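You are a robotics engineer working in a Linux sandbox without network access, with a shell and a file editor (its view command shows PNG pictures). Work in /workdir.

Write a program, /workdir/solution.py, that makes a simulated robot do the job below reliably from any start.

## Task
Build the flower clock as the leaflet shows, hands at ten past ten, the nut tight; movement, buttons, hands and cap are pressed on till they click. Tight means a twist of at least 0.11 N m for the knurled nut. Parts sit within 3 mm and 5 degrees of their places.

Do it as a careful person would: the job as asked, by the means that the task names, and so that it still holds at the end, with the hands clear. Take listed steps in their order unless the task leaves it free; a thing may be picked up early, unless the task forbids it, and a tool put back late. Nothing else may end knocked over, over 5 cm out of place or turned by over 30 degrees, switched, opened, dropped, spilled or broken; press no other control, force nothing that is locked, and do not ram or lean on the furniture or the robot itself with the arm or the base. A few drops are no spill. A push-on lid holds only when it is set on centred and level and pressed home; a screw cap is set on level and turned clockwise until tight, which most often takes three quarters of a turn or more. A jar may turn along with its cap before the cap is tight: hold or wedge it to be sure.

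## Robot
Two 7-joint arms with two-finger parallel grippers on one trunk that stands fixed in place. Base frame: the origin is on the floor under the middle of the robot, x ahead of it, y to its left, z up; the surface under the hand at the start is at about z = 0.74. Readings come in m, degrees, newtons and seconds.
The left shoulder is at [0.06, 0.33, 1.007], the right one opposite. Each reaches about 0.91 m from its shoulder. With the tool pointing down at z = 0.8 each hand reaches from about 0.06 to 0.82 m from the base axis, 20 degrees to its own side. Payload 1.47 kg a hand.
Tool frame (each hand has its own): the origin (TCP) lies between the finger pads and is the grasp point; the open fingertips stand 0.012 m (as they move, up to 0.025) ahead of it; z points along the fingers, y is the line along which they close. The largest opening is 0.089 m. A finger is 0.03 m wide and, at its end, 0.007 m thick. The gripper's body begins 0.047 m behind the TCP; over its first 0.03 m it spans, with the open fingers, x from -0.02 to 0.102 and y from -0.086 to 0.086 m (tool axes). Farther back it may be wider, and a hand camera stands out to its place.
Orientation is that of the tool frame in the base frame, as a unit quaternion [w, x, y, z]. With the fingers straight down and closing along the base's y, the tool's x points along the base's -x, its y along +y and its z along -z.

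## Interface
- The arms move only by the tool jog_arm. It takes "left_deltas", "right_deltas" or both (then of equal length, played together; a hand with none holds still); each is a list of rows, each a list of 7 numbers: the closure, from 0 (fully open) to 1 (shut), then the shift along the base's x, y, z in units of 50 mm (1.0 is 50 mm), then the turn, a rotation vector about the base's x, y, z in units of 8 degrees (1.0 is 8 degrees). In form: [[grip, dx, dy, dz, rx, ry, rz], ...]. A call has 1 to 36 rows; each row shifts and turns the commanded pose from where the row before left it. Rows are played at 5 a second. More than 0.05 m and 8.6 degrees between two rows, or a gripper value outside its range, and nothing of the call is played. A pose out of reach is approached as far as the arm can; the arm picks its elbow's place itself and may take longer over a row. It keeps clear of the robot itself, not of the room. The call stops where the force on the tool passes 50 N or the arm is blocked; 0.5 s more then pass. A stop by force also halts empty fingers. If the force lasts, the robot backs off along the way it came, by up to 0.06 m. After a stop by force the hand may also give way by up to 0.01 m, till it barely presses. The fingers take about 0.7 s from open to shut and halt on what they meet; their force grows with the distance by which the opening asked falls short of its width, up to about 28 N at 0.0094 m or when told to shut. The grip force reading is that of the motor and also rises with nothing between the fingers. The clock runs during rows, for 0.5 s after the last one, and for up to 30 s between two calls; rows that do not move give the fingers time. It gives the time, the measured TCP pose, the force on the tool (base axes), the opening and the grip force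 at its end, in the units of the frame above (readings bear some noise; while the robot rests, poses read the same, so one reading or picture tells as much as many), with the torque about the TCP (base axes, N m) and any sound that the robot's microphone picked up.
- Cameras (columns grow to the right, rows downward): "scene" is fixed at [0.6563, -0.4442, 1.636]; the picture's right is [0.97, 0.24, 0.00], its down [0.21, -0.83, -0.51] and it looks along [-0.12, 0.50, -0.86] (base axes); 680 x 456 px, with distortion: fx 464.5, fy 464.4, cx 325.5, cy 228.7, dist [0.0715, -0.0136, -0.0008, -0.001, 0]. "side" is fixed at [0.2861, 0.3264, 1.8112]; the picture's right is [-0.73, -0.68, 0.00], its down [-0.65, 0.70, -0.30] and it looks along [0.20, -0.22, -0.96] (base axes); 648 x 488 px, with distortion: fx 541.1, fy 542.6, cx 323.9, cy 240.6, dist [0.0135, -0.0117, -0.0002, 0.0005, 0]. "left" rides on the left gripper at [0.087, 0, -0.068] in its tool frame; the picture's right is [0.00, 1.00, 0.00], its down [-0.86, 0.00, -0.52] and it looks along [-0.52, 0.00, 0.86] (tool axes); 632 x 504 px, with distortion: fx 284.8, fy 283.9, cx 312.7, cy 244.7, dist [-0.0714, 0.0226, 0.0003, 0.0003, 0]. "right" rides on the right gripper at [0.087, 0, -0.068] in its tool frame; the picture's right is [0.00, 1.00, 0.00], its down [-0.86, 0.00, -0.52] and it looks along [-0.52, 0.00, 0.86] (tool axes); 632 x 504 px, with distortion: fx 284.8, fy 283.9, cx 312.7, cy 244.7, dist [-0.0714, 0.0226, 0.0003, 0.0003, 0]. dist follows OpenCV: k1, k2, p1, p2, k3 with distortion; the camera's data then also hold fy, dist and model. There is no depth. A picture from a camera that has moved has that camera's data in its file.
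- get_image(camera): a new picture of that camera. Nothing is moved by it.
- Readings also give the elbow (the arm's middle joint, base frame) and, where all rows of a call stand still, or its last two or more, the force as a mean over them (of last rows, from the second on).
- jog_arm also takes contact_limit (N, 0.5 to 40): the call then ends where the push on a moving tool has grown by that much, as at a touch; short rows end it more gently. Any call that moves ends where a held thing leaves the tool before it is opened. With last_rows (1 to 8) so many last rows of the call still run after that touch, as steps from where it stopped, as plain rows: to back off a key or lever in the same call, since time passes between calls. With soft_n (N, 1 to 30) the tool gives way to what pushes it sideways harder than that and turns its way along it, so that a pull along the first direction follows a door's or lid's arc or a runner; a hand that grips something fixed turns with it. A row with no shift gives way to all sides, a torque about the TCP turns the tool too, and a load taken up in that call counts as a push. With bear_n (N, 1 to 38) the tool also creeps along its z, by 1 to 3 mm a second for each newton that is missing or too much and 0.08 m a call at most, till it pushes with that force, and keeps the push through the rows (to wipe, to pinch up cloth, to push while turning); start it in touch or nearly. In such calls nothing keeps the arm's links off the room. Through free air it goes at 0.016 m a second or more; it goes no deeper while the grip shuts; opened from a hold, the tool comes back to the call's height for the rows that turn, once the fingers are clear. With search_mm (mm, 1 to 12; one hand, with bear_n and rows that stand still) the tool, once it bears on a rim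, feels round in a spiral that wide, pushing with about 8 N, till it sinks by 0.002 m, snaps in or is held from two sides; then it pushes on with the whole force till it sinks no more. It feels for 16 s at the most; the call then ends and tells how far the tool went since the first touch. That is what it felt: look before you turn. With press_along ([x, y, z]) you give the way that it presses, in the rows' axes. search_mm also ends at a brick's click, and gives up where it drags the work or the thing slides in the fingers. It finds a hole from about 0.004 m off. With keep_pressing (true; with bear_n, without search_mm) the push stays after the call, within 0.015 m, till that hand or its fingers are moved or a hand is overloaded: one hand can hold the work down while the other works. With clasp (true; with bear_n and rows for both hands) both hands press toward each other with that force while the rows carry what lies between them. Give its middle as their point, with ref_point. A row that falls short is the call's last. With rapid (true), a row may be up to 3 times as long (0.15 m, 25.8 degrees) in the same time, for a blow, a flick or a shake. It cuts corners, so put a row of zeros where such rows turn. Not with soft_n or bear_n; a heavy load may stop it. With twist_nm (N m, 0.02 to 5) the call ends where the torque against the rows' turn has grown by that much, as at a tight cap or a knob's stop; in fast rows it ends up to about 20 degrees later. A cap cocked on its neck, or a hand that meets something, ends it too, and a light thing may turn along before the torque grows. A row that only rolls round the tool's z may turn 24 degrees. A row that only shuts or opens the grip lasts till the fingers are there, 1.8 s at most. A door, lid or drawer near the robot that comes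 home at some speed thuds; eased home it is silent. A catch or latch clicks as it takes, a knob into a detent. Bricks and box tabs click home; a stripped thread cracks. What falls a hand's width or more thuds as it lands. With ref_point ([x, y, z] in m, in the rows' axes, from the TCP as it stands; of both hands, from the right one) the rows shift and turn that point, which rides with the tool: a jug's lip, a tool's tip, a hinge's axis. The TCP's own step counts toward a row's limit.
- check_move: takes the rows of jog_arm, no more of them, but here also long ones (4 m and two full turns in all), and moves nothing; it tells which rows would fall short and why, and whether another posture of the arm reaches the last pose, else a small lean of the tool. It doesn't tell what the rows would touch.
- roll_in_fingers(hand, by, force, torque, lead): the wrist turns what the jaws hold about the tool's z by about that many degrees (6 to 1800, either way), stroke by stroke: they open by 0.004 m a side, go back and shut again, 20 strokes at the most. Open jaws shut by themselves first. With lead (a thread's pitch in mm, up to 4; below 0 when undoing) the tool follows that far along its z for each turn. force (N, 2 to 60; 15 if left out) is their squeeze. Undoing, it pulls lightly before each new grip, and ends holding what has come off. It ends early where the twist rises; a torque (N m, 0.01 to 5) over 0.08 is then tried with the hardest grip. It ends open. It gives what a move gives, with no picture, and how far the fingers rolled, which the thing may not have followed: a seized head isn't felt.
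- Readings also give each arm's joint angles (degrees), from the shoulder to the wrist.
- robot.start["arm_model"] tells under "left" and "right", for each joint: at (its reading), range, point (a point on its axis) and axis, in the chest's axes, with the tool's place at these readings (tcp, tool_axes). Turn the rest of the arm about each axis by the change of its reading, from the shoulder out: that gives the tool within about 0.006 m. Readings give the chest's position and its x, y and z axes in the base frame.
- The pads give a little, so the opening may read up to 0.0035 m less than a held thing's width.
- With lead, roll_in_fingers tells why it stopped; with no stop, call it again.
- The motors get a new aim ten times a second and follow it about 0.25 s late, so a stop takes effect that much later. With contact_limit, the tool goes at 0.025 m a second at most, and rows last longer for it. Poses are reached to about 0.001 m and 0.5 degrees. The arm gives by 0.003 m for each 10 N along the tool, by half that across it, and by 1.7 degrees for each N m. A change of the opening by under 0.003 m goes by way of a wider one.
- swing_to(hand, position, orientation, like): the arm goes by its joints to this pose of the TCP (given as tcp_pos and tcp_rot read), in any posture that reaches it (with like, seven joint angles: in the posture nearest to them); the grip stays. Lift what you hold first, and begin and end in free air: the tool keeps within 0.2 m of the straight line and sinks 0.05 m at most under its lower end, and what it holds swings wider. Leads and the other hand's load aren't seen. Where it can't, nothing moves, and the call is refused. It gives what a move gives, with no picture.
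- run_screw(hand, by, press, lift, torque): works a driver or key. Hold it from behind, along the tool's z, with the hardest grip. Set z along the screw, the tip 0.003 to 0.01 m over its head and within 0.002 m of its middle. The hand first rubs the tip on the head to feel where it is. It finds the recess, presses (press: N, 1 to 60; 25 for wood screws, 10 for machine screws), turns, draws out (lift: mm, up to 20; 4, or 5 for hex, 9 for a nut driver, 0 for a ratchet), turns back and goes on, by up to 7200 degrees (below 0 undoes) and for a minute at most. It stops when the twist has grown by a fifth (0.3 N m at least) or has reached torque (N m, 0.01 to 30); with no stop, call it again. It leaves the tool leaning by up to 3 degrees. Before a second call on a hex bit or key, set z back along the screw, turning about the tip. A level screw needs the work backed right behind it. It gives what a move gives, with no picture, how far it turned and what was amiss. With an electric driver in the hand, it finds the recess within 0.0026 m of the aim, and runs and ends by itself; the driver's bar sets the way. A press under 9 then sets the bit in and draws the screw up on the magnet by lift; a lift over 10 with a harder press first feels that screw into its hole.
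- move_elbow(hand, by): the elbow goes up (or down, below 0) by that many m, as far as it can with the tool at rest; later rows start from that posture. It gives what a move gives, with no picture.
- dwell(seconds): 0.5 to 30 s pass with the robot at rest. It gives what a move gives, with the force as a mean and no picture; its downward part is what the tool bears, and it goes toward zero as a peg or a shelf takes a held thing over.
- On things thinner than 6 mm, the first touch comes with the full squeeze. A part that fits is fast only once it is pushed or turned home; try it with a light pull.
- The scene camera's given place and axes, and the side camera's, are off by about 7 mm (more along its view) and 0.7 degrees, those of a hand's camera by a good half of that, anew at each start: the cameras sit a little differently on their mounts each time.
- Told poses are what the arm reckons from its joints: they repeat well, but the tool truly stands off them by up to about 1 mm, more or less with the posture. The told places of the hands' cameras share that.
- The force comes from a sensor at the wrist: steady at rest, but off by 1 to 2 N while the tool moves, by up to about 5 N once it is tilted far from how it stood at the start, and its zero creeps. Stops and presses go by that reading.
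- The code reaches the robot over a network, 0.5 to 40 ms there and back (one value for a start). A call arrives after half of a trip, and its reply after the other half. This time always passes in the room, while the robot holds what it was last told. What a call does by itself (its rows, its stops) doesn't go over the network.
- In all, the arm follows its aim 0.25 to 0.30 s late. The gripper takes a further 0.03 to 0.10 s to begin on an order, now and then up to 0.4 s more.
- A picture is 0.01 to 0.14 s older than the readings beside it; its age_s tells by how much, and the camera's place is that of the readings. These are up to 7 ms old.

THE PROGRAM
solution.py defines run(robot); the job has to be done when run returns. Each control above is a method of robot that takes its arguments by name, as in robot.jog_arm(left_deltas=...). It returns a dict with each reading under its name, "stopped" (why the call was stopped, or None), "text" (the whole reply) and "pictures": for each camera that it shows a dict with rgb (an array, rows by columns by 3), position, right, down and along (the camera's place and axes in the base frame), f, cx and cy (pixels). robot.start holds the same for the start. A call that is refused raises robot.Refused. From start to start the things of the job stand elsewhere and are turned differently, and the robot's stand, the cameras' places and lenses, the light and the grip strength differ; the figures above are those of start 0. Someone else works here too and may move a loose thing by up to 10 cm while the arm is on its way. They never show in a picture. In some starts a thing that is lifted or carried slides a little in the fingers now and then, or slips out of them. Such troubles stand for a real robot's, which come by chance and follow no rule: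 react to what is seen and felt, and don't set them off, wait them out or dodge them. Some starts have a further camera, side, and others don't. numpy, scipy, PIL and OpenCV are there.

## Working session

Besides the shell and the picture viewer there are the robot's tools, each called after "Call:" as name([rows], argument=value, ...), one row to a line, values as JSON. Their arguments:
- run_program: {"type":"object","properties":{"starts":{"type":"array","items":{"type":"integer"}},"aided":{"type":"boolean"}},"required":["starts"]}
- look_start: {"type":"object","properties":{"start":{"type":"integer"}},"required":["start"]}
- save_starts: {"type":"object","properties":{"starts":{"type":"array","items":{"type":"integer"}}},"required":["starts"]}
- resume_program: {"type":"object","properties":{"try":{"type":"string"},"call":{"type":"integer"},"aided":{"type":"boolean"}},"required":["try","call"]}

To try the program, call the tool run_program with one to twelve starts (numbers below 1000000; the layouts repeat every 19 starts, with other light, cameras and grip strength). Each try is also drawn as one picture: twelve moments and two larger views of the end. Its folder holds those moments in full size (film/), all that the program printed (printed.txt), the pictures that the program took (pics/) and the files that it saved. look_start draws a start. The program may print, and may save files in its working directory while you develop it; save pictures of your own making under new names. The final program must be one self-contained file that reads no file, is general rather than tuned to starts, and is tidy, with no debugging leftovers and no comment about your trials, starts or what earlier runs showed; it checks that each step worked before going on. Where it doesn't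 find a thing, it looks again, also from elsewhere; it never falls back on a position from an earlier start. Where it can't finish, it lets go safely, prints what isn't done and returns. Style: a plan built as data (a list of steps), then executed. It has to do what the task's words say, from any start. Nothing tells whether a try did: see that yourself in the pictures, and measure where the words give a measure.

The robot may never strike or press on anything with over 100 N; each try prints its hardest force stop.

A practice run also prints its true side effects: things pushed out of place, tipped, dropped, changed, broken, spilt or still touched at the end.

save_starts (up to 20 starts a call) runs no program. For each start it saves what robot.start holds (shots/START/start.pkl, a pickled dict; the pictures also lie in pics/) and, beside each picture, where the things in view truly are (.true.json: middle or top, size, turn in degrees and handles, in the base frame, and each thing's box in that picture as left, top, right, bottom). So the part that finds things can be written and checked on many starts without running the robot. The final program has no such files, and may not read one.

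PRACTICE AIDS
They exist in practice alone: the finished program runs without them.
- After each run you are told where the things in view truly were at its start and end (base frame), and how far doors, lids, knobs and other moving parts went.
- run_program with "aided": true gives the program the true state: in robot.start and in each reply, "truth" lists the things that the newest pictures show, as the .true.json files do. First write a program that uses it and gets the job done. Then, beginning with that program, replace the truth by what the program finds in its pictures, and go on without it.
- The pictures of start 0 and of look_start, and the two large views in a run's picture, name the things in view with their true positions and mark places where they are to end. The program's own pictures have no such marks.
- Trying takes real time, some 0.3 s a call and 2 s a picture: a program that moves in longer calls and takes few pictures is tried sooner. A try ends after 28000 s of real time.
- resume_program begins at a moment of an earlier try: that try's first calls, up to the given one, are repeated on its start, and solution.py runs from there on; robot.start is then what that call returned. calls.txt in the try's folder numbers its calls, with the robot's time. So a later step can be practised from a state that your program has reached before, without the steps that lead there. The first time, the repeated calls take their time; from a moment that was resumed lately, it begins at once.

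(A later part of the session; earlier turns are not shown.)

```bash
cd /workdir && cat src/a_head.py src/b_view.py
```

```text
"""Builds the flower clock: movement, washers, dial, nut, twelve buttons, two hands and the cap.

Every part is found with the hand cameras by fitting its known shape to the edges in the pictures.
The job is a list of steps (make_plan); each step is carried out, checked and, if need be, repeated.
Lengths are in metres, angles in degrees, forces in newtons.
"""
import copy
import itertools
import re
from dataclasses import dataclass, replace
from functools import cached_property

import cv2
import numpy as np
from scipy.spatial.transform import Rotation

MM = 0.001
UP = np.array([0.0, 0.0, 1.0])


# ---------------------------------------------------------------- geometry

def unit(v):
    v = np.asarray(v, float)
    return v / max(np.linalg.norm(v), 1e-12)


def wrap(angle):
    return (angle + 180.0) % 360.0 - 180.0


def heading(angle):
    return np.array([np.cos(np.radians(angle)), np.sin(np.radians(angle)), 0.0])


def azimuth(v):
    return float(np.degrees(np.arctan2(v[1], v[0])))


def flat(v):
    return float(np.hypot(v[0], v[1]))


def turn(rotation_vector):
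    return cv2.Rodrigues(np.radians(np.asarray(rotation_vector, float)))[0]


def turn_of(matrix):
    return Rotation.from_matrix(matrix).as_rotvec(degrees=True)


class Pose:
    """A rigid frame: origin p, axes in the columns of R."""

    def __init__(self, p=(0, 0, 0), R=None):
        self.p = np.array(p, float)
        self.R = np.eye(3) if R is None else np.array(R, float)

    @classmethod
    def level(cls, p, yaw=0.0):
        return cls(p, turn(UP * yaw))

    def __call__(self, points):
        return np.asarray(points, float) @ self.R.T + self.p

    def __mul__(self, other):
        return Pose(self(other.p), self.R @ other.R)

    def inverse(self):
        return Pose(-self.R.T @ self.p, self.R.T)

    def shifted(self, by):
        return Pose(self.p + by, self.R)

    def nudged(self, step):
        """Shifted by step[:3] and turned about its origin by step[3:], both in the outer axes."""
        return Pose(self.p + step[:3], turn(step[3:]) @ self.R)

    def levelled(self):
        """Set upright by the shortest turn."""
        return Pose(self.p, turn(unit(np.cross(self.R[:, 2], UP)) * self.tilt) @ self.R)

    @property
    def yaw(self):
        return azimuth(self.R[:, 0])

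    @property
    def tilt(self):
        return float(np.degrees(np.arccos(np.clip(self.R[2, 2], -1, 1))))


def circle(radius, z=0.0, centre=(0, 0), count=72):
    a = np.linspace(0, 2 * np.pi, count, endpoint=False)
    return np.c_[centre[0] + radius * np.cos(a), centre[1] + radius * np.sin(a), np.full(count, z)]


def lathe(profile, centre=(0, 0), count=72):
    """Points of a round body; profile lists (radius, height) in mm."""
    return np.vstack([circle(r * MM, z * MM, centre, count) for r, z in profile])


def box(xs, ys, zs):
    """Corners of a box whose bounds are given in mm."""
    return np.array([(x, y, z) for x in xs for y in ys for z in zs]) * MM


# ---------------------------------------------------------------- pictures

MAT_RGB = np.array([85.0, 115.0, 99.0])
COLOURS = {  # ranges of hue, saturation and value, in a picture scaled so that the mat has MAT_RGB
    "mat": (138, 168, 0.16, 0.5, 0.1, 9), "dark": (0, 360, 0, 0.16, 0, 0.44), "red": (-10, 11, 0.4, 1, 0.25, 9),
    "wood": (22, 34, 0.3, 0.65, 0.2, 9), "brass": (35, 52, 0.42, 1, 0.15, 9), "yellow": (39, 66, 0.28, 1, 0.2, 9),
    "purple": (252, 295, 0.13, 1, 0.15, 9), "pink": (322, 358, 0.12, 0.4, 0.35, 9), "blue": (192, 230, 0.15, 1, 0.2, 9),
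    "brown": (6, 23, 0.14, 0.45, 0.15, 0.65), "green": (100, 136, 0.16, 0.6, 0.15, 0.7),
    "cream": (20, 80, 0.055, 0.25, 0.45, 9), "glare": (0, 360, 0, 0.4, 0.9, 9), "white": (0, 360, 0, 0.17, 0.55, 9),
    "pansy": (-70, 33, 0.18, 0.55, 0.2, 9), "slate": (195, 320, 0.04, 0.25, 0.25, 9), "rose": (300, 348, 0.2, 1, 0.2, 9),
    "umber": (-40, 70, 0, 0.38, 0, 0.33), "chestnut": (10, 26, 0.3, 0.62, 0.05, 0.34), "grey": (0, 360, 0, 0.17, 0, 9),
}


class View:
    """One picture with the pose of its camera, and a mask of what is hidden in it."""

    def __init__(self, picture, correction=Pose()):
        self.rgb = np.ascontiguousarray(picture["rgb"])
        u, _, vt = np.linalg.svd(np.array([picture["right"], picture["down"], picture["along"]]).T)
        self.told = Pose(picture["position"], u @ vt)
        self.camera = self.told * correction
        self.focal = np.array([picture["f"], picture.get("fy", picture["f"])])
        self.centre = np.array([picture["cx"], picture["cy"]])
        self.distortion = np.array(picture.get("dist", np.zeros(5)), float)
        self.smooth = cv2.GaussianBlur(self.rgb.astype(np.float32), (0, 0), 0.7)
        self.hidden = np.zeros(self.rgb.shape[:2], np.uint8)
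        self.colour_masks = {}

    @cached_property
    def hsv(self):
        hue, saturation, value = cv2.split(cv2.cvtColor(self.smooth[::4, ::4] / 255, cv2.COLOR_RGB2HSV))
        mat = self.smooth[::4, ::4][(abs(hue - 147) < 33) & (saturation > 0.17) & (value > 0.15)]
        gain = MAT_RGB / np.median(mat, axis=0) if len(mat) > 150 else 1.0
        return cv2.cvtColor((self.smooth * gain / 255).astype(np.float32), cv2.COLOR_RGB2HSV)

    @cached_property
    def gradient(self):
        shade = np.log(self.smooth + 25)
        return np.dstack([cv2.Sobel(shade, cv2.CV_32F, dx, 1 - dx) / 8 for dx in (1, 0)])

    def coloured(self, names):
        """A mask of the pixels that have one of the colours, given as words."""
        if names not in self.colour_masks:
            mask = np.zeros_like(self.hidden)
            for name in names.split():
                low, high = np.array(COLOURS[name][::2], float), np.array(COLOURS[name][1::2], float)
                mask |= cv2.inRange(self.hsv, low, high) | cv2.inRange(self.hsv, low + (360, 0, 0), high + (360, 0, 0))
            self.colour_masks[names] = mask & 1
        return self.colour_masks[names]

    def scale(self, point):
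        """Pixels per metre at a point."""
        return self.focal[0] / max((point - self.camera.p) @ self.camera.R[:, 2], 0.02)

    def project(self, points):
        """Pixels of points; those behind the camera or far to its side land outside the picture."""
        q = (np.asarray(points, float) - self.camera.p) @ self.camera.R
        depth = np.maximum(q[..., 2], 1e-3)
        x, y = q[..., 0] / depth, q[..., 1] / depth
        k1, k2, p1, p2, k3 = self.distortion
        r = np.minimum(x * x + y * y, 3.0)
        bent = [x * k + 2 * p1 * x * y + p2 * (r + 2 * x * x), y * k + p1 * (r + 2 * y * y) + 2 * p2 * x * y]
        return np.clip(np.stack(bent, -1), -20, 20) * self.focal + self.centre

    def on_plane(self, pixel, point, normal=UP):
        """Where a pixel's ray meets the plane through a point."""
        plain = (np.array(pixel, float).reshape(1, 1, 2) - self.centre) / self.focal
        ray = self.camera.R @ np.append(cv2.undistortPoints(plain, np.eye(3), self.distortion), 1.0)
        return self.camera.p + ray * ((point - self.camera.p) @ normal) / (ray @ normal)

    def shows(self, pixels, hidden=None):
        """Which of the pixels lie inside the picture and are not hidden."""
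        hidden = self.hidden if hidden is None else hidden
        column, row = np.moveaxis(np.round(pixels).astype(int), -1, 0)
        inside = (column > 3) & (row > 3) & (column < hidden.shape[1] - 4) & (row < hidden.shape[0] - 4)
        return inside & (hidden[row * inside, column * inside] == 0)

    def cover(self, mask, solid, margin):
        """Marks in mask what a convex solid hides, widened by margin pixels."""
        hull = cv2.convexHull(np.round(self.project(solid) * 8).astype(np.int32))
        cv2.fillConvexPoly(mask, hull, 1, shift=3)
        cv2.polylines(mask, [hull], True, 1, 2 * margin + 1, shift=3)

    def mask(self, solids, margin=0):
        mask = np.zeros_like(self.hidden)
        for solid in solids:
            self.cover(mask, solid, margin)
        return mask

    def outline(self, solids, behind=()):
        """Points on the outlines of convex solids (listed from front to back) that are not hidden
        behind other solids, their pixels, and the outward normals there."""
        hidden = self.hidden | self.mask(behind, 2)
        found = [(np.zeros((0, 3)), np.zeros((0, 2)), np.zeros((0, 2)))]
        for solid in solids:
            q = (solid - self.camera.p) @ self.camera.R
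            if q[:, 2].min() < 0.02:
                continue
            plain = (q[:, :2] / q[:, 2:] * self.focal).astype(np.float32)
            a = cv2.convexHull(plain, returnPoints=False).ravel()
            b = np.roll(a, -1)
            lengths = np.maximum(np.linalg.norm(plain[b] - plain[a], axis=1), 1e-6)
            ends = np.cumsum(lengths)
            count = int(np.clip(ends[-1] / 2, 8, 300))
            along = (np.arange(count) + 0.5) * ends[-1] / count
            k = np.minimum(np.searchsorted(ends, along), len(a) - 1)
            side = solid[b[k]] - solid[a[k]]
            points = solid[b[k]] - side * ((ends[k] - along) / lengths[k])[:, None]
            pixels = self.project(points)
            tangents = self.project(points + 0.01 * side) - pixels
            normals = tangents[:, ::-1] * [1, -1] / np.maximum(np.linalg.norm(tangents, axis=1), 1e-9)[:, None]
            seen = self.shows(pixels, hidden)
            found.append((points[seen], pixels[seen], normals[seen]))
            self.cover(hidden, solid, 1)
        return [np.vstack(column) for column in zip(*found)]

    def edges(self, pixels, normals, reach):
        """Along each normal: the distance to the likeliest edge, its contrast, and whether it gets brighter."""
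        t = np.arange(-reach - 1.5, reach + 1.6, 0.5)
        profile = sample(self.smooth, pixels[:, None] + normals[:, None] * t[:, None], cv2.INTER_CUBIC)
        change = profile[:, 2:] - profile[:, :-2]
        slope, t = np.linalg.norm(change, axis=2), t[1:-1]
        peak = (slope[:, 1:-1] >= slope[:, :-2]) & (slope[:, 1:-1] >= slope[:, 2:])
        merit = peak * np.sqrt(slope[:, 1:-1]) * np.exp(-(t[1:-1] / reach) ** 2)
        i, k = np.arange(len(pixels)), merit.argmax(1) + 1
        before, top, after = slope[i, k - 1], slope[i, k], slope[i, k + 1]
        distance = t[k] + np.clip(0.25 * (before - after) / np.minimum(before - 2 * top + after, -1e-6), -0.5, 0.5)
        return distance, top * (merit.max(1) > 0), np.sign(change[i, k].sum(1))

    def best_shift(self, pixels, normals, radius):
        """The shift of an outline, up to radius pixels, that lays most of it on edges; and how much (0 to 1)."""
        every = slice(None, None, 1 + len(pixels) // 160)
        pixels, normals = pixels[every], normals[every].astype(np.float32)
        steps = np.arange(-radius, radius + 1)
        shifts = np.stack(np.meshgrid(steps, steps), -1).reshape(-1, 2)
        moved = np.clip(np.round(pixels).astype(int) + shifts[:, None], 0, np.array(self.hidden.shape[::-1]) - 1)
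        g = self.gradient[moved[..., 1], moved[..., 0]]
        across = np.linalg.norm(g[..., :3] * normals[:, :1] + g[..., 3:] * normals[:, 1:], axis=2)
        along = np.linalg.norm(g[..., :3] * normals[:, 1:] - g[..., 3:] * normals[:, :1], axis=2)
        excess = np.maximum(across - 1.5 * along, 0)
        score = (excess / (excess + 0.06)).mean(1)
        best = np.argmax(score * (1 - 0.1 * (shifts ** 2).sum(1) / max(radius, 1) ** 2))
        return shifts[best], float(score[best])


def sample(image, pixels, how=cv2.INTER_LINEAR):
    pixels = np.asarray(pixels, np.float32)
    return cv2.remap(image, pixels[..., 0], pixels[..., 1], how, borderMode=cv2.BORDER_REPLICATE)


class Fit:
    """The pose at which a shape's outlines lie on the edges of the views, near a guess.

    spread gives the guess's doubt: three lengths and three angles along the given axes.
    support is the share of the visible outline that found an edge, count its number of points.
    """

    def __init__(self, views, shape, guess, spread, axes=np.eye(3), behind=(), reaches=(4, 3, 2, 2, 1.5)):
        scale = np.zeros((7, 7))
        scale[:3, :3], scale[3:6, 3:6], scale[6, 6] = axes * spread[:3], axes * spread[3:], 0.3
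        state = np.zeros(7)
        self.pose, self.support, self.count, self.bloom = guess, 0.0, 0, 0.0
        for reach in reaches:
            rows, misses, weights = self.measure(views, [self.pose(solid) for solid in shape], behind, reach)
            if len(misses) < 8:
                self.support = 0.0
                return
            slope = rows @ scale
            misses = misses + slope[:, :6] @ state[:6]
            for _ in range(5):
                w = weights / (1 + ((misses - slope @ state) / (0.25 * reach)) ** 2) / 0.6 ** 2
                normal = slope.T @ (slope * w[:, None]) + np.eye(7)
                state = np.linalg.solve(normal, slope.T @ (w * misses))
            self.pose = guess.nudged((scale @ state)[:6])
            self.support = float(np.mean((np.abs(misses - slope @ state) < 0.8) & (weights > 0.2)))
            self.count, self.bloom = len(misses), state[6] * scale[6, 6]

    def measure(self, views, solids, behind, reach):
        """For each outline point: how a shift, a turn and the bloom of bright areas move it across
        the outline, how far the edge lies from it, and how much that edge counts."""
        rows, misses, weights = [np.zeros((0, 7))], [np.zeros(0)], [np.zeros(0)]
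        for view in views:
            points, pixels, normals = view.outline(solids, behind)
            if len(points) == 0:
                continue
            distance, contrast, brighter = view.edges(pixels, normals, reach)
            shift = np.stack([((view.project(points + 1e-5 * e) - pixels) * normals).sum(1) / 1e-5
                              for e in np.eye(3)], 1)
            rows.append(np.c_[shift, np.radians(np.cross(points - self.pose.p, shift)), -brighter])
            misses.append(distance)
            weights.append(np.clip((contrast - 2) / 12, 0, 1))
        return np.vstack(rows), np.concatenate(misses), np.concatenate(weights)


def roughly(view, shape, guesses, radius, behind=(), normal=UP):
    """Of the guesses, each shifted across normal by up to radius pixels, the one that lies best on edges."""
    best, best_score = guesses[0], 0.0
    for guess in guesses:
        points, pixels, normals = view.outline([guess(solid) for solid in shape], behind)
        if len(points) < 8:
            continue
        shift, score = view.best_shift(pixels, normals, radius)
        if score > best_score:
            middle = points.mean(0)
            moved = view.on_plane(view.project(middle) + shift, middle, normal)
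            best, best_score = guess.shifted(moved - middle), score
    return best, best_score
```

```bash
cd /workdir && cat src/c_parts.py src/d_gripper.py
```

```text
# ---------------------------------------------------------------- the board and the parts

# The work board; its origin is the middle of the mat, x points to the rail.
BOARD_THICKNESS = 9 * MM
MAT = box((-160, 160), (-420, 420), (0,))
RAIL = box((151, 159), (-420, 420), (0, 22))
DIAL_STAND = Pose((0, 0.3, 30.5 * MM))
WASHER_STANDS = (Pose((-0.12, 0.145, 8 * MM)), Pose((-0.06, 0.145, 8 * MM)))
FIXTURES = [RAIL, lathe([(52, 0), (52, 17)], DIAL_STAND.p),
            *(stand(box((-16, 16), (-5, 5), (-8, 0))) for stand in WASHER_STANDS),
            *(box((40, 135), (y - 4, y + 4), (0, 8)) for y in (-275, -310))]
WORK_AREA = np.array([(-0.29, -0.58), (0.40, 0.50)])
# The leaflet is a tent card; its origin is the middle of its front edge.
LEAFLET = np.array([(x, y, z) for x, z in [(0, 0), (165, 270), (330, 0)] for y in (-215, 215)]) * MM


@dataclass(eq=False)
class Grip:
    """A way to hold a part."""
    width: float
    sites: list                 # (point between the pads, the tool's yaw), in the part's frame
    bite: float                 # how far the fingertips should reach past that point ...
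    least_bite: float           # ... and how far they must
    clearance: float            # between the fingertips and what lies under them
    floor: float = None         # a height on the part that they must also clear
    leans: tuple = (0,)
    offsets: tuple = (0,)       # of that point along the tool's x, in mm
    gentle: bool = False
    play: float = 6 * MM        # between each open finger and the part


@dataclass(eq=False)
class Kind:
    """What a part looks like and how it is held. Its origin is the middle of its underside;
    the dial's lies in its face."""
    name: str
    shape: list                 # convex solids and printed patches whose outlines show, from front to back
    body: list                  # convex solids that fill it
    paint: list                 # (points on its top, the colours they have)
    mark: str                   # the colour by which it is first spotted ...
    mark_size: float            # ... the length of that spot ...
    mark_at: tuple              # ... and its place on the part
    radius: float
    height: float
    grip: Grip = None           # for fitting it
    carry: Grip = None          # for bringing it to a better place
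    edgewise: tuple = ()        # for setting it upright when it lies on an edge
    round: bool = False
    rear: list = None           # its shape as it shows from behind, if that differs
    tilts: tuple = ()           # at which it may come to rest after a fall
    swivel: int = 0             # how far it may turn unawares, when it is held by a round hub
    stands: tuple = ()          # the places on the board where alone it may be put down

    @property
    def small(self):
        return self.radius < 20 * MM

    @cached_property
    def main(self):
        """Points on its largest solid."""
        solid = max(self.body, key=lambda solid: np.ptp(solid, axis=0).max())
        return solid[::1 + len(solid) // 24]

    @property
    def tumbles(self):
        return 90 in self.tilts

    @cached_property
    def attitudes(self):
        """The turns in which it may lie after a fall."""
        return [turn(UP * direction) @ turn((0, tilt, 0)) @ turn(UP * yaw) for tilt in self.tilts
                for direction in range(0, 360, 360 if tilt == 0 else 24 if self.round else 60 if tilt < 90 else 12)
                for yaw in range(0, 1 if self.round else 360, 90 if tilt >= 90 else 10)]

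    def shape_in(self, views, pose):
        from_behind = any(pose.inverse()(view.camera.p)[2] < self.height / 2 for view in views)
        return self.rear if self.rear and from_behind else self.shape

    def swivelled(self, pose):
        return [pose * Pose.level((0, 0, 0), yaw) for yaw in range(-self.swivel, self.swivel + 1, 3)]


def on_dial(hour, radius, z=0.0):
    """A point at an hour mark, in the dial's frame (x toward twelve, z up from the face)."""
    return heading(-30.0 * hour) * radius + UP * z


def ring(radius, z, x=0.0):
    return circle(radius * MM, z * MM, (x * MM, 0), 16)


def all_round(z):
    return [(UP * z, yaw) for yaw in range(0, 360, 15)]


def lengthwise(z):
    return [(UP * z, 180), (UP * z, 0)]


LEANS, OFFSETS = (0, 12, 24, 36, 48, -12, -22), (0, 5, -5, 9, -9)
BRASSY = "brass yellow glare"


def round_part(name, profile, hole, paint, mark, tips):
    """A turned part, gripped with the fingertips tips mm above its underside."""
    radius, height = max(r for r, _ in profile) * MM, profile[-1][1] * MM
    body, thick = [lathe(profile, count=36)], height > 5 * MM
    grip = Grip(2 * radius, all_round(height / 2), height / 2 - tips * MM, -1 * MM, 2.5 * MM, 0.0, LEANS[:3], OFFSETS)
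    if not thick:
        grip = replace(grip, least_bite=2.2 * MM, clearance=1.5 * MM, floor=None, leans=(0,), gentle=True)
    carry = replace(grip, clearance=0.8 * MM, floor=None, leans=LEANS)
    return Kind(name, ([lathe([(hole, height / MM)], count=24)] if hole else []) + body, body,
                [(ring(r, height / MM), colours) for r, colours in paint], mark, 2 * radius, (0, 0, 0.8 * height),
                radius, height, grip, carry, round=True, tilts=(0, 25, 47, 69, 90, 115) if thick else (12, 25),
                stands=() if thick else WASHER_STANDS)


def button(colour, flower_radius, flower):
    kind = round_part(colour + " button", [(11.9, 0), (11.9, 9.2), (11.6, 9.9), (10.9, 10.2)], 0,
                      [(10.4, colour + " glare"), (flower_radius, flower)], colour, 3)
    kind.shape.insert(0, lathe([(11.6, 9.9)], count=36))
    return kind


def clock_hand(name, colour, hole, blade):
    length, hub = blade[-1][0], lathe([(7.05, 0), (7.05, 4.8)], count=32)
    outline = np.array([(x, side * y, 2.5) for x, y in blade for side in (1, -1)]) * MM
    paint = [(box(np.linspace(0.3, 0.7, 6) * length, (-2, 2), (2.5,)), colour), (ring(4.8, 4.8), colour + " dark")]
    grip = Grip(14.1 * MM, lengthwise(2.4 * MM), 4 * MM, 0.0, 0.8 * MM, 0.0, offsets=OFFSETS[:3])
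    return Kind(name, [lathe([(hole, 4.8)], count=16), hub[32:], outline, hub], [hub, outline], paint, colour,
                length * MM, (0.38 * length * MM, 0, 3 * MM), 7.05 * MM, 4.8 * MM, grip, replace(grip, leans=LEANS),
                tilts=(8, 20), swivel=15)


PEG_CIRCLE = 72 * MM
PEGS = [lathe([(3, 0), (3, 2.8), (2.1, 3.7)], on_dial(hour, PEG_CIRCLE), 16) for hour in range(12)]
DIAL_PRINT = [np.array([(56, 0, 0), (38, 8, 0), (38, -8, 0)]) * MM] + [
    Pose.level((0, 0, 0), 30 * hour)(box((47, 55), (-0.8, 0.8), (0,))) for hour in range(1, 12)]
DIAL_DISC = lathe([(95, 0), (95, -6.6)], count=144)
BY_TWO_PEGS = Grip(78 * MM, [(on_dial(hour, 62.35 * MM, 2 * MM), -30 * hour) for hour in range(12)],
                   4 * MM, 0.0, 0.0, 0.0, offsets=(8,), play=3.5 * MM)
DIAL = Kind("dial", PEGS + DIAL_PRINT + [lathe([(4.15, 0)], count=24), DIAL_DISC],
            PEGS + [DIAL_DISC, lathe([(10, -13.5), (10, -6.6)], count=12)],
            [(ring(89, 0), "cream white glare"), (ring(2.5, 0, 44), "red")], "red", 18 * MM, (44 * MM, 0, 0),
            95 * MM, 0.0, BY_TWO_PEGS, replace(BY_TWO_PEGS), tilts=(0, 7), stands=(DIAL_STAND,))

FRAME = box((-33.85, 33.85), (-33.85, 33.85), (13.4,))
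CASE_RIM = [lathe([(70.1, 25)], count=16), lathe([(78, 0), (78, 25)], count=144)]
HANGER = [lathe([(6, 1.8)], (0.1102, 0), 24), lathe([(10.95, 1.8)], (0.1102, 0), 36), box((78, 99), (-6.7, 6.7), (1.8,))]
CASE = Kind("case", [box((28.65, 33.85), (-9, 9), (13.4,)), box((-28.65, 28.65), (-28.65, 28.65), (13.4,)), FRAME,
                     box((66, 76.5), (-12.9, 12.9), (25,))] + CASE_RIM + HANGER,
            [lathe([(78, 8)], count=24), FRAME] + HANGER + [
                Pose.level((0, 0, 0), yaw)(box((69, 78), (-15, 15), (0, 25))) for yaw in np.arange(0, 360, 22.5)],
            [(ring(74, 25), "wood"), (ring(8.5, 1.8, 110.2), BRASSY)], "wood", 156 * MM, (0, 0, 15 * MM), 78 * MM, 25 * MM)

SHAFT = [lathe([(r, low), (r, high)], count=16)
         for r, low, high in [(1, 45.5, 49.8), (1.6, 40, 45.5), (2.3, 30, 40), (4, 14.1, 29.3)]]
HOUSING = [box((28, 40), (-8, 8), (0, 12)), box((-28, 28), (-28, 28), (0, 14.1))]
MOVEMENT = Kind("movement", SHAFT + [HOUSING[1][1::2]] + HOUSING, SHAFT + HOUSING,
                [(ring(20, 9), "grey umber slate"), (ring(2.5, 9, 36.5), "red")], "red", 18 * MM, (34 * MM, 0, 9 * MM),
                28 * MM, 14.1 * MM, Grip(56 * MM, lengthwise(11.5 * MM), 3.5 * MM, 2 * MM, 2 * MM, offsets=OFFSETS[:3]),
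                Grip(8 * MM, all_round(23 * MM), 5 * MM, 0.0, 2 * MM, 16.2 * MM, LEANS, OFFSETS), 
                [Grip(width * MM, [((x * MM, 0, 7 * MM), yaw)], 12 * MM, 5 * MM, 2 * MM, None, LEANS)
                 for width, x, yaw in [(56, 0, 0), (68, 6, 90)]],
                rear=HOUSING[::-1] + SHAFT[::-1], tilts=(10, 25, 90, 128))

RUBBER_WASHER = round_part("rubber washer", [(13, 0), (13, 1.8)], 4.33, [(8, "dark umber")], "dark umber", -5)
BRASS_WASHER = round_part("brass washer", [(11, 0), (11, 1.6)], 4.33, [(7.5, BRASSY)], "brass yellow", -3)
NUT = round_part("nut", [(12.37, 0), (12.37, 8)], 4.05, [(6.5, BRASSY)], "brass yellow", 2.5)
NUT.grip = replace(NUT.grip, leans=(0,), offsets=(0,))
CAP = round_part("cap", [(6.3, 0), (6.3, 8), (5.85, 9.15), (4.8, 9.6)], 0, [(3, BRASSY)], "brass yellow", 3)
BUTTONS = [button("purple", 1.6, "cream yellow brass wood"), button("yellow", 5, "pansy"),
           button("pink", 2.5, "slate"), button("blue", 4.5, "rose")]
HOUR_HAND = clock_hand("hour hand", "brown chestnut", 2.49, [(7, 2.95), (16, 6.95), (25.9, 5.6), (40.1, 0)])
MINUTE_HAND = clock_hand("minute hand", "green", 1.86, [(7, 2.6), (22.9, 5.46), (36.7, 4.36), (56.2, 0)])


# ---------------------------------------------------------------- the gripper

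OPEN = 88.8 * MM
CAMERA_MOUNT = Pose((0.0864, 0, -0.068), turn((0, -31.12, 0)) @ turn((0, 0, 90)))


def tip_reach(width):
    """How far the fingertips stand ahead of the TCP; they swing forward as they close."""
    return 55 * MM * np.cos(np.arcsin((35.465 * MM - (OPEN - width) / 2) / (55 * MM))) - 30.04 * MM


def pointing_down(yaw, lean=0.0):
    """Tool axes with the camera looking toward yaw; a positive lean raises the camera's side."""
    return turn(UP * yaw) @ turn((0, 180 + lean, 0))


def slab(half_width, ys, zs, corner):
    """A plate across y with rounded corners; sizes in mm."""
    arc = [(corner * (np.cos(a) - 1), corner * (np.sin(a) - 1)) for a in np.radians([0, 22.5, 45, 67.5, 90])]
    return np.array([(side * (half_width + x), y, end) for side in (1, -1) for y in ys
                     for x, z in arc for end in (zs[0] - z, zs[1] + z)]) * MM


FINGER = [slab(14.85, (0.05, 1.7), (-40.7, -1.35), 3.5), slab(16.87, (1.7, 6.07), (-41.7, -1.67), 3.7),
          box((-9.1, 9.1), (6.07, 12.8), (-46, -13.4))]


def both_sides(solids, width):
    return [(solid + (0.3 * MM, width / 2, tip_reach(width))) * (1, side, 1) for side in (1, -1) for solid in solids]


def linkage(width):
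    """Solids, in the tool's frame, that enclose what the hand's camera sees behind the fingers."""
    knuckle = box((-16, 17), (4, 19), (-41, -52)) + (0, width / 2, tip_reach(width))
    link = np.vstack([knuckle, box((-16, 17), (9, 66), (-58, -62))])
    return [link, link * (1, -1, 1), box((-20, 20), (-70, 70), (-45, -60))]


class HandView(View):
    """A picture from a hand's camera, with the tool's pose and with the fingers masked."""

    def __init__(self, picture, width, correction=None):
        super().__init__(picture, correction or Pose())
        self.picture, self.width = picture, width
        self.tool = self.told * CAMERA_MOUNT.inverse()
        gripper = both_sides(FINGER, width) + linkage(width)
        self.hidden = self.mask([self.tool(solid) for solid in gripper], 2 if correction else 16)

    def unmasked(self):
        """For a held part, which lies in front of the fingers."""
        view = copy.copy(self)
        view.hidden = np.zeros_like(self.hidden)
        return view


def camera_correction(view, level):
    """Where a hand's camera truly sits, relative to its told place, or None if the fingers are unclear.

    The seen pose of a level thing gives the camera's tilt; the open fingers give the rest.
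    """
    view.camera = Pose(view.camera.p, turn(np.degrees(np.cross(level.R[:, 2], UP))) @ view.camera.R)
    fingers, along = both_sides(FINGER, view.width), view.camera.R[:, 2]
    view.hidden = view.mask([view.tool(solid) for solid in linkage(view.width)], 12)
    guesses = [view.tool.shifted(along * depth * MM) for depth in range(-14, 15, 2)]
    seen = roughly(view, fingers, guesses, 24, normal=along)[0]
    for rim in (9, 5, 5):
        inside = cv2.erode(view.mask([seen(solid) for solid in fingers]), np.ones((rim, rim), np.uint8))
        view.hidden = inside | view.mask([seen(solid) for solid in linkage(view.width)], 2)
        fit = Fit([view], fingers, Pose(seen.p, view.tool.R), [3 * MM] * 3 + [0.01, 0.01, 0.5])
        seen = fit.pose
    return view.told.inverse() * view.tool * seen.inverse() * view.camera if fit.support > 0.7 else None
```

```bash
cd /workdir && cat src/e_scene.py
```

```text
# ---------------------------------------------------------------- the table and what lies on it

CELL = 2 * MM
MAP_X, MAP_Y = np.arange(0.15, 1.2, CELL), np.arange(-0.75, 0.85, CELL)
GRID = np.dstack([*np.meshgrid(MAP_X, MAP_Y, indexing="ij"), np.zeros((len(MAP_X), len(MAP_Y)))])
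NOMINAL_MAT_HEIGHT = 0.749
RESTING_LEVELS = np.array([-9, 0, 8, 13.4, 17, 24, 31.3]) * MM  # table, mat, blocks, frame, stand, case, dial
FOUND = 0.45                # the least score of a match
TURNED_OVER = turn((180, 0, 0))


def cells(points):
    """Rows and columns of the map's cells under points."""
    index = np.round((np.asarray(points)[..., :2] - (MAP_X[0], MAP_Y[0])) / CELL).astype(int)
    return np.clip(index[..., 0], 0, len(MAP_X) - 1), np.clip(index[..., 1], 0, len(MAP_Y) - 1)


def stamp(heights, solids):
    """The height map raised to the tops of the solids."""
    heights = heights.copy()
    for solid in solids:
        row, column = cells(solid)
        patch = heights[row.min():row.max() + 1, column.min():column.max() + 1]
        corners = np.c_[column - column.min(), row - row.min()].astype(np.int32)
        np.maximum(patch, cv2.fillConvexPoly(np.zeros_like(patch), cv2.convexHull(corners), solid[:, 2].max()), patch)
    return heights


def from_above(view, image, z, hidden=None):
    """An image of the view laid onto the map at height z; NaN where the view shows nothing."""
    pixels = view.project(GRID + UP * z)
    return np.where(view.shows(pixels, hidden), sample(image.astype(np.float32), pixels), np.nan)


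def disc(size):
    return cv2.getStructuringElement(cv2.MORPH_ELLIPSE, (size, size))


@dataclass(eq=False)
class Thing:
    """A part as it was last seen. score tells how well it matched, scale from how near it was seen."""
    kind: Kind
    pose: Pose
    score: float = 1.0
    scale: float = 0.0

    @property
    def middle(self):
        return self.pose(UP * self.kind.height / 2)

    @property
    def mark(self):
        return self.pose(self.kind.mark_at)

    @property
    def body(self):
        return [self.pose(solid) for solid in self.kind.body]

    @property
    def upright(self):
        return self.pose.tilt < 15

    @property
    def doubtful(self):
        """Shadows and wood can pass for a plain part, though not for a flowered button."""
        return self.score < 0.7 and self.kind not in BUTTONS

    def turned_over(self):
        return replace(self, pose=self.pose * Pose(UP * self.kind.height, TURNED_OVER))

    def facing(self, view):
        return self if self.pose.R[:, 2] @ (view.camera.p - self.middle) > 0 else self.turned_over()

    def overlaps(self, other):
        reach = 0.8 * min(self.kind.radius + other.kind.radius, 25 * MM)
        same_mark = self.kind is other.kind and flat(self.mark - other.mark) < 15 * MM
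        return same_mark or np.linalg.norm(self.middle - other.middle) < reach


def paint_share(view, paint, pose, hidden=None):
    """How much of its paint a part shows at a pose: the least share among its patches."""
    shares = []
    for points, colours in paint:
        pixels = view.project(pose(points))
        column, row = np.round(pixels[view.shows(pixels, hidden)]).astype(int).T
        shares.append(view.coloured(colours)[row, column].mean() if len(row) > 2 else 0.2)
    return min(shares)


def judge(view, kind, fit, behind=()):
    """The thing that a fit stands for, scored by its edges and its colours."""
    thing = Thing(kind, fit.pose, scale=view.scale(fit.pose.p))
    hidden = view.hidden | view.mask(behind)
    share = paint_share(view, kind.paint, thing.pose, hidden)
    if kind in BUTTONS and share < 0.35:
        inside = (view.mask(thing.body) & ~hidden) > 0
        share = max(share, min(0.45, view.coloured(kind.mark)[inside].sum() / (inside.sum() + 1)))
        plain = paint_share(view, [(ring(r, kind.height / MM), kind.mark + " glare") for r in (5.5, 10)], fit.pose, hidden)
        facing = fit.pose.R[:, 2] @ unit(view.camera.p - thing.middle) > 0.4
        if facing and plain > 0.8 and paint_share(view, kind.paint[1:], fit.pose, hidden) < 0.1:
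            thing, share = thing.turned_over(), 0.55
        elif thing.pose.tilt > 90:
            thing = thing.turned_over()
    if kind is NUT and thing.pose.tilt > 90:
        thing = thing.turned_over()
    in_view = min(1.0, fit.count / (0.45 * np.pi * kind.radius * thing.scale))
    misfit = max(abs(fit.bloom) - 0.4, 0) if kind.small else 0.0
    thing.score = fit.support * min(1.0, 0.25 + share) * np.sqrt(in_view) / (1 + misfit)
    thing.dbg=(round(fit.support,2),round(share,2),round(in_view,2),round(fit.bloom,2))
    return thing


def distinctness(view, thing, hidden):
    """How well a part stands out as a whole: inside the picture and, if it is of one colour,
    filled with that colour and not surrounded by it."""
    kind, middle = thing.kind, Pose(thing.middle)
    if view.shows(view.project(np.vstack(thing.body)), np.zeros_like(hidden)).mean() < 0.8:
        return 0.0
    if kind in BUTTONS or not kind.round:
        return 1.0
    outline = view.outline(thing.body)[0] - middle.p
    filled = paint_share(view, [(np.vstack([0.55 * outline, 0.8 * outline]), kind.mark + " glare")], middle, hidden)
    spilt = paint_share(view, [(np.vstack([1.4 * outline, 1.6 * outline]), kind.mark)], middle, hidden)
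    return min(1.0, filled / 0.75) * min(1.0, 1.08 - spilt)


def match_level(view, kind, pixel, level, behind):
    """The best match for a level part whose mark shows at a pixel."""
    mark = view.on_plane(pixel, UP * (level + kind.mark_at[2]))
    if kind is CASE:
        mark = roughly(view, CASE_RIM, [Pose(mark - kind.mark_at)], 24)[0](kind.mark_at)
    yaws = [0] if kind.round else range(0, 360, 4 if kind is CASE else 8)
    guesses = [Pose.level(mark, yaw) * Pose(-np.array(kind.mark_at)) for yaw in yaws]
    if not kind.round:
        shares = [paint_share(view, kind.paint, guess) + 0.2 * paint_share(view, kind.paint[:1], guess)
                  for guess in guesses]
        if max(shares) < 0.3:
            return Thing(kind, guesses[0], 0.0)
        enough = min(sorted(shares)[-5], 0.85 * max(shares))
        guesses = [guess for guess, share in zip(guesses, shares) if share >= max(enough, 0.2)]
    guess = roughly(view, kind.shape, guesses, int(min(7 * MM * view.scale(mark), 24)) + 1, behind)[0]
    spread = [3 * MM, 3 * MM, 1 * MM if kind in (DIAL, CASE) else 0.2 * MM, 0.01, 0.01, 0.01 if kind.round else 5]
    reaches = (8, 6, 4, 3, 2, 1.5) if not kind.small else (3, 2, 1.5)
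    return judge(view, kind, Fit([view], kind.shape, guess, spread, behind=behind, reaches=reaches), behind)


def fit_freely(views, kind, pose, behind, reaches=(3, 2, 1.5)):
    """A part fitted in all its freedoms."""
    slack = 3 * MM if kind.small else 10 * MM
    spread = [slack] * 3 + [12, 12, 0.01 if kind.round else 8]
    fit = Fit(views, kind.shape_in(views, pose), pose, spread, pose.R, behind, reaches)
    return judge(views[-1], kind, fit, behind)


def match_fallen(view, kind, pixel, levels, behind):
    """The best match for a part that leans or lies on its side at one of the levels, with its mark at a pixel."""
    anchor = UP * kind.height / 2 if kind.round else np.array(kind.mark_at)
    corners, guesses = np.vstack(kind.body) - anchor, []
    for level, R in itertools.product(levels, kind.attitudes):
        point = view.on_plane(pixel, UP * (level - (corners @ R[2]).min()))
        if not kind.round or R[:, 2] @ (view.camera.p - point) > 0:
            guesses.append(Pose(point - R @ anchor, R))
    if not kind.round:
        guesses = sorted(guesses, key=lambda guess: -filling(view, kind, guess))[:60]
    radius = int((4 if kind.small else 6) * MM * view.scale(guesses[0].p)) + 1
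    shifted = [roughly(view, kind.shape_in([view], guess), [guess], radius, behind) for guess in guesses]
    shifted.sort(key=lambda match: -match[1])
    reaches = (3, 2, 1.5) if kind.small else (10, 7, 5, 4, 3, 2, 1.5)
    thing = max((fit_freely([view], kind, pose, behind, reaches) for pose, _ in shifted[:6]), key=lambda thing: thing.score)
    if kind.round and not 12 < thing.pose.tilt < 168:
        middle = view.on_plane(view.project(thing.middle), UP * (levels[0] + kind.height / 2))
        thing.pose = thing.pose.shifted(middle - thing.middle)
    thing.score *= 0.9 if kind.round or kind is DIAL or thing.pose.tilt > 6 else 0.0
    return thing


def filling(view, kind, pose):
    """How well a part's main colour fills its outline at a pose, and no more than that."""
    main = pose(kind.main)
    hull = main[cv2.convexHull(view.project(main).astype(np.float32), returnPoints=False).ravel()] - main.mean(0)
    rim = np.vstack([hull, (hull + np.roll(hull, 1, 0)) / 2])
    inside, outside = (paint_share(view, [(rim * share, kind.paint[0][1])], Pose(main.mean(0))) for share in (0.85, 1.15))
    return inside - 0.5 * outside


class Scene:
    """The board, the leaflet, the clock as far as it is built, and the loose parts as they were last seen."""

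    def __init__(self):
        self.things = []
        self.board = self.leaflet = self.fixed = self.clock = None

    @property
    def mat_height(self):
        return self.board.p[2]

    def locate_board(self, views, height=NOMINAL_MAT_HEIGHT, height_doubt=5 * MM):
        """Finds the board by its green mat, and the leaflet behind it; tells whether the whole mat was seen."""
        green = np.any([from_above(view, view.coloured("mat"), height) > 0.5 for view in views], 0).astype(np.uint8)
        _, labels, stats, _ = cv2.connectedComponentsWithStats(cv2.morphologyEx(green, cv2.MORPH_OPEN, disc(5)))
        if len(stats) < 2:
            return False
        mat = np.argwhere(labels == 1 + stats[1:, cv2.CC_STAT_AREA].argmax()).astype(np.float32)
        middle, size, angle = cv2.minAreaRect(mat)
        if not np.allclose(sorted(size), np.ptp(MAT, axis=0)[:2] / CELL, rtol=0.15):
            return False
        guess = Pose.level((*(np.array(middle) * CELL + (MAP_X[0], MAP_Y[0])), height),
                           (angle + (90 if size[0] > size[1] else 0) + 90) % 180 - 90)
        self.board = Fit(views, [RAIL[1::2], MAT], guess, [10 * MM, 10 * MM, height_doubt, 0.01, 0.01, 2],
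                         reaches=(12, 8, 6, 4, 3, 2)).pose
        self.leaflet = self.locate_leaflet(views)
        x, y, _ = np.moveaxis(self.leaflet.inverse()(GRID), -1, 0)
        depth, half_width, top = LEAFLET[3]
        tent = np.maximum(1 - abs(x / depth - 1), 0) * top * (abs(y) < half_width)
        self.fixed = stamp((self.leaflet.p[2] + tent).astype(np.float32), map(self.board, [MAT] + FIXTURES))
        return True

    def locate_leaflet(self, views):
        """Its front edge is the line behind the rail where the table gives way to something paler."""
        evidence = []
        for view in views:
            hidden = view.hidden | view.mask([self.board(RAIL), self.board(MAT)], 2)
            shade = from_above(view, np.log(view.smooth.mean(2) + 25), self.mat_height - BOARD_THICKNESS, hidden)
            rise = np.roll(shade, -2, 0) + np.roll(shade, -3, 0) - 2 * np.roll(shade, 2, 0)
            evidence.append(np.clip([rise, 2 * (np.roll(shade, -4, 0) - np.nanmedian(shade))], -0.5, 0.5))
        merit = (np.nansum(evidence, 0) / (np.isfinite(evidence).sum(0) + 0.5)).sum(0)
        middles = self.board(box(np.arange(165, 300, 2), np.arange(-260, 260, 4), (-BOARD_THICKNESS / MM,)))
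        poses = [Pose.level((0, 0, 0), self.board.yaw + yaw) for yaw in range(-15, 16)]
        scores = np.array([merit[cells(middles[:, None] + np.linspace(*pose(LEAFLET[:2]), 108))].sum(1) for pose in poses])
        best_pose, best_middle = np.unravel_index(scores.argmax(), scores.shape)
        return poses[best_pose].shifted(middles[best_middle])

    def solids(self, without=None, least_radius=0.0, doubtful=True):
        things = [thing for thing in self.things if doubtful or not thing.doubtful] + [self.clock] * (self.clock is not None)
        return [solid for thing in things if thing is not without and thing.kind.radius > least_radius
                for solid in thing.body]

    def forget(self, thing):
        self.things = [other for other in self.things if other is not thing]

    def known(self, kind):
        return sorted((thing for thing in self.things if thing.kind is kind), key=lambda thing: -thing.score)

    def on_stand(self, thing):
        return any(flat(self.board(stand.p) - thing.pose.p) < max(thing.kind.radius / 2, 15 * MM) for stand in thing.kind.stands)

    def in_the_way(self, point, level):
        """The solids near a point that stand higher than a level and may hide what lies there."""
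        return [solid for solid in self.solids(least_radius=20 * MM) + [self.board(RAIL)]
                if solid[:, 2].max() > level + 3 * MM
                and np.all(abs(point - solid.mean(0))[:2] < np.ptp(solid, axis=0)[:2] / 2 + 50 * MM)]

    def rail_mask(self, view):
        return view.mask([self.board(box((151, 159), (y, y + 70), (0, 22))) for y in range(-420, 420, 70)], 1)

    def spots(self, view, kind, hidden):
        """Of the patches of a part's mark colour that have about the right size: the middle and how full they are."""
        mask = cv2.morphologyEx(view.coloured(kind.mark) & ~hidden, cv2.MORPH_CLOSE, disc(3))
        if kind in (RUBBER_WASHER, HOUR_HAND, MINUTE_HAND, CASE):
            mask = cv2.morphologyEx(mask, cv2.MORPH_OPEN, disc(3))
        patches = [cv2.connectedComponentsWithStats(mask & ~rail)[2][1:] for rail in (hidden, self.rail_mask(view))]
        for x, y, w, h, area in np.unique(np.vstack(patches), axis=0):
            if area < 14:
                continue
            pixel = (x + (w - 1) / 2, y + (h - 1) / 2)
            point = view.on_plane(pixel, self.board.p + UP * kind.mark_at[2])
            size, on_board = kind.mark_size * view.scale(point), self.board.inverse()(point)[:2]
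            if 0.45 < max(w, h) / size < 2.2 and np.all((on_board > WORK_AREA[0]) & (on_board < WORK_AREA[1])):
                yield pixel, point, area / size ** 2

    def levels(self, view, kind, pixel, ground):
        """The heights at which a part whose mark shows at a pixel could rest."""
        if kind in (DIAL, CASE):
            return [self.mat_height + (DIAL_STAND.p[2] if kind is DIAL else 0)]
        reach = max(kind.mark_size / 2, kind.radius) / MM
        footprint = np.vstack([ring(share * reach, 0) for share in (0, 0.5, 1)])

        levels = []
        for level in self.mat_height + RESTING_LEVELS:
            under = ground[cells(view.on_plane(pixel, UP * (level + kind.mark_at[2])) + footprint)]
            under = under[abs(under - level) < 1.4 * MM]
            if len(under) > 0.1 * len(footprint):
                levels.append(float(under.max()))
        return levels

    def detect(self, view, kinds, near=None, radius=0.0, fallen=BUTTONS):
        """The parts of these kinds that a picture shows, near a point or anywhere."""
        large = self.solids(least_radius=20 * MM) if max(kind.radius for kind in kinds) < 20 * MM else []
        ground = stamp(self.fixed, large or (self.clock.body if self.clock else []))
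        small = [solid for solid in large if np.ptp(solid, axis=0)[:2].max() < 60 * MM]
        hidden = view.hidden | view.mask(small + [self.leaflet(LEAFLET)], 2)
        found, unclear = [], []
        for kind in kinds:
            marks = [thing.mark for thing in self.known(kind) if near is not None and thing.upright]
            expected = [(view.project(mark), mark, 0.0) for mark in marks if view.shows(view.project(mark[None]))[0]]
            for pixel, point, fill in [*self.spots(view, kind, hidden), *expected]:
                if near is not None and flat(point - near) > radius + kind.radius:
                    continue
                levels = self.levels(view, kind, pixel, ground)
                matches = [match_level(view, kind, pixel, level, self.in_the_way(point, level) if large else [])
                           for level in levels]
                for thing, level in zip(matches, levels):
                    bearing = ground[cells(thing.pose(ring(0.4 * kind.radius / MM, 0)))].max()
                    thing.score *= 1.0 if kind is DIAL or abs(bearing - level) < 0.2 * MM else 0.8
                    thing.score *= 0.85 if kind.stands and not self.on_stand(thing) else 1.0
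                found += sorted(matches, key=lambda thing: thing.score)[-1:]
                if kind in fallen and levels and fill > (0.2 if kind.round else 0.05):
                    levels = self.mat_height + np.array([0, 12, 24]) * MM if kind is DIAL else levels
                    unclear.append((kind, pixel, point, levels))
        for kind, pixel, point, levels in unclear:
            spot = view.on_plane(pixel, UP * (levels[0] + kind.height))
            if not any(flat(thing.mark - spot) < max(12 * MM, kind.radius / 2) and thing.score > 0.75 for thing in found):
                behind = self.in_the_way(point, levels[0] + 10 * MM) if large else []
                found.append(match_fallen(view, kind, pixel, levels[:1] if kind.round else levels, behind))
        for thing in found:
            if thing.kind not in (DIAL, CASE) and thing.score > FOUND:
                thing.score *= distinctness(view, thing, view.hidden | self.rail_mask(view))
        best = []
        for thing in sorted(found, key=lambda thing: -thing.score):
            if thing.score > FOUND and not any(thing.overlaps(other) for other in best):
                best.append(thing)
        return best

    def review(self, view, kinds, thing):
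        """Renews, from a close picture, what lies around a thing; returns it as it lies now, if it is still there."""
        large = [thing.kind] if not thing.kind.small else []
        self.things = [other for other in self.things if other is not thing or not large]
        self.note(self.detect(view, large, thing.pose.p, 0.14, large) if large else [])
        small = [kind for kind in kinds if kind.small]
        seen = self.detect(view, small, thing.pose.p, 0.14, BUTTONS + [thing.kind])
        self.things = [other for other in self.things if other is not thing and (
            other.kind not in small or flat(other.middle - thing.middle) > 50 * MM
            or not view.shows(view.project(other.middle[None]))[0])]
        self.note(seen)
        here = [other for other in self.known(thing.kind) if flat(other.middle - thing.middle) < 25 * MM]
        return here[0] if here else None

    def note(self, things):
        """Enters what was seen; of two things in one place, the one that was seen better stays."""
        for thing in things:
            rivals = [other for other in self.things if thing.overlaps(other)]
            if all(thing.score ** 3 * thing.scale > other.score ** 3 * other.scale for other in rivals):
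                self.things = [other for other in self.things if other not in rivals] + [thing]


def assembly(base, parts):
    """The clock as one kind of thing: its base with the parts, given as (kind, pose on the base), fitted to it."""
    shape = [pose(solid) for kind, pose in parts for solid in kind.shape]
    shape = sorted((solid for solid in shape if solid[:, 2].max() > 0), key=lambda solid: -solid[:, 2].max())
    return replace(base, shape=shape + base.shape,
                   body=base.body + [pose(solid) for kind, pose in parts for solid in kind.body])
```

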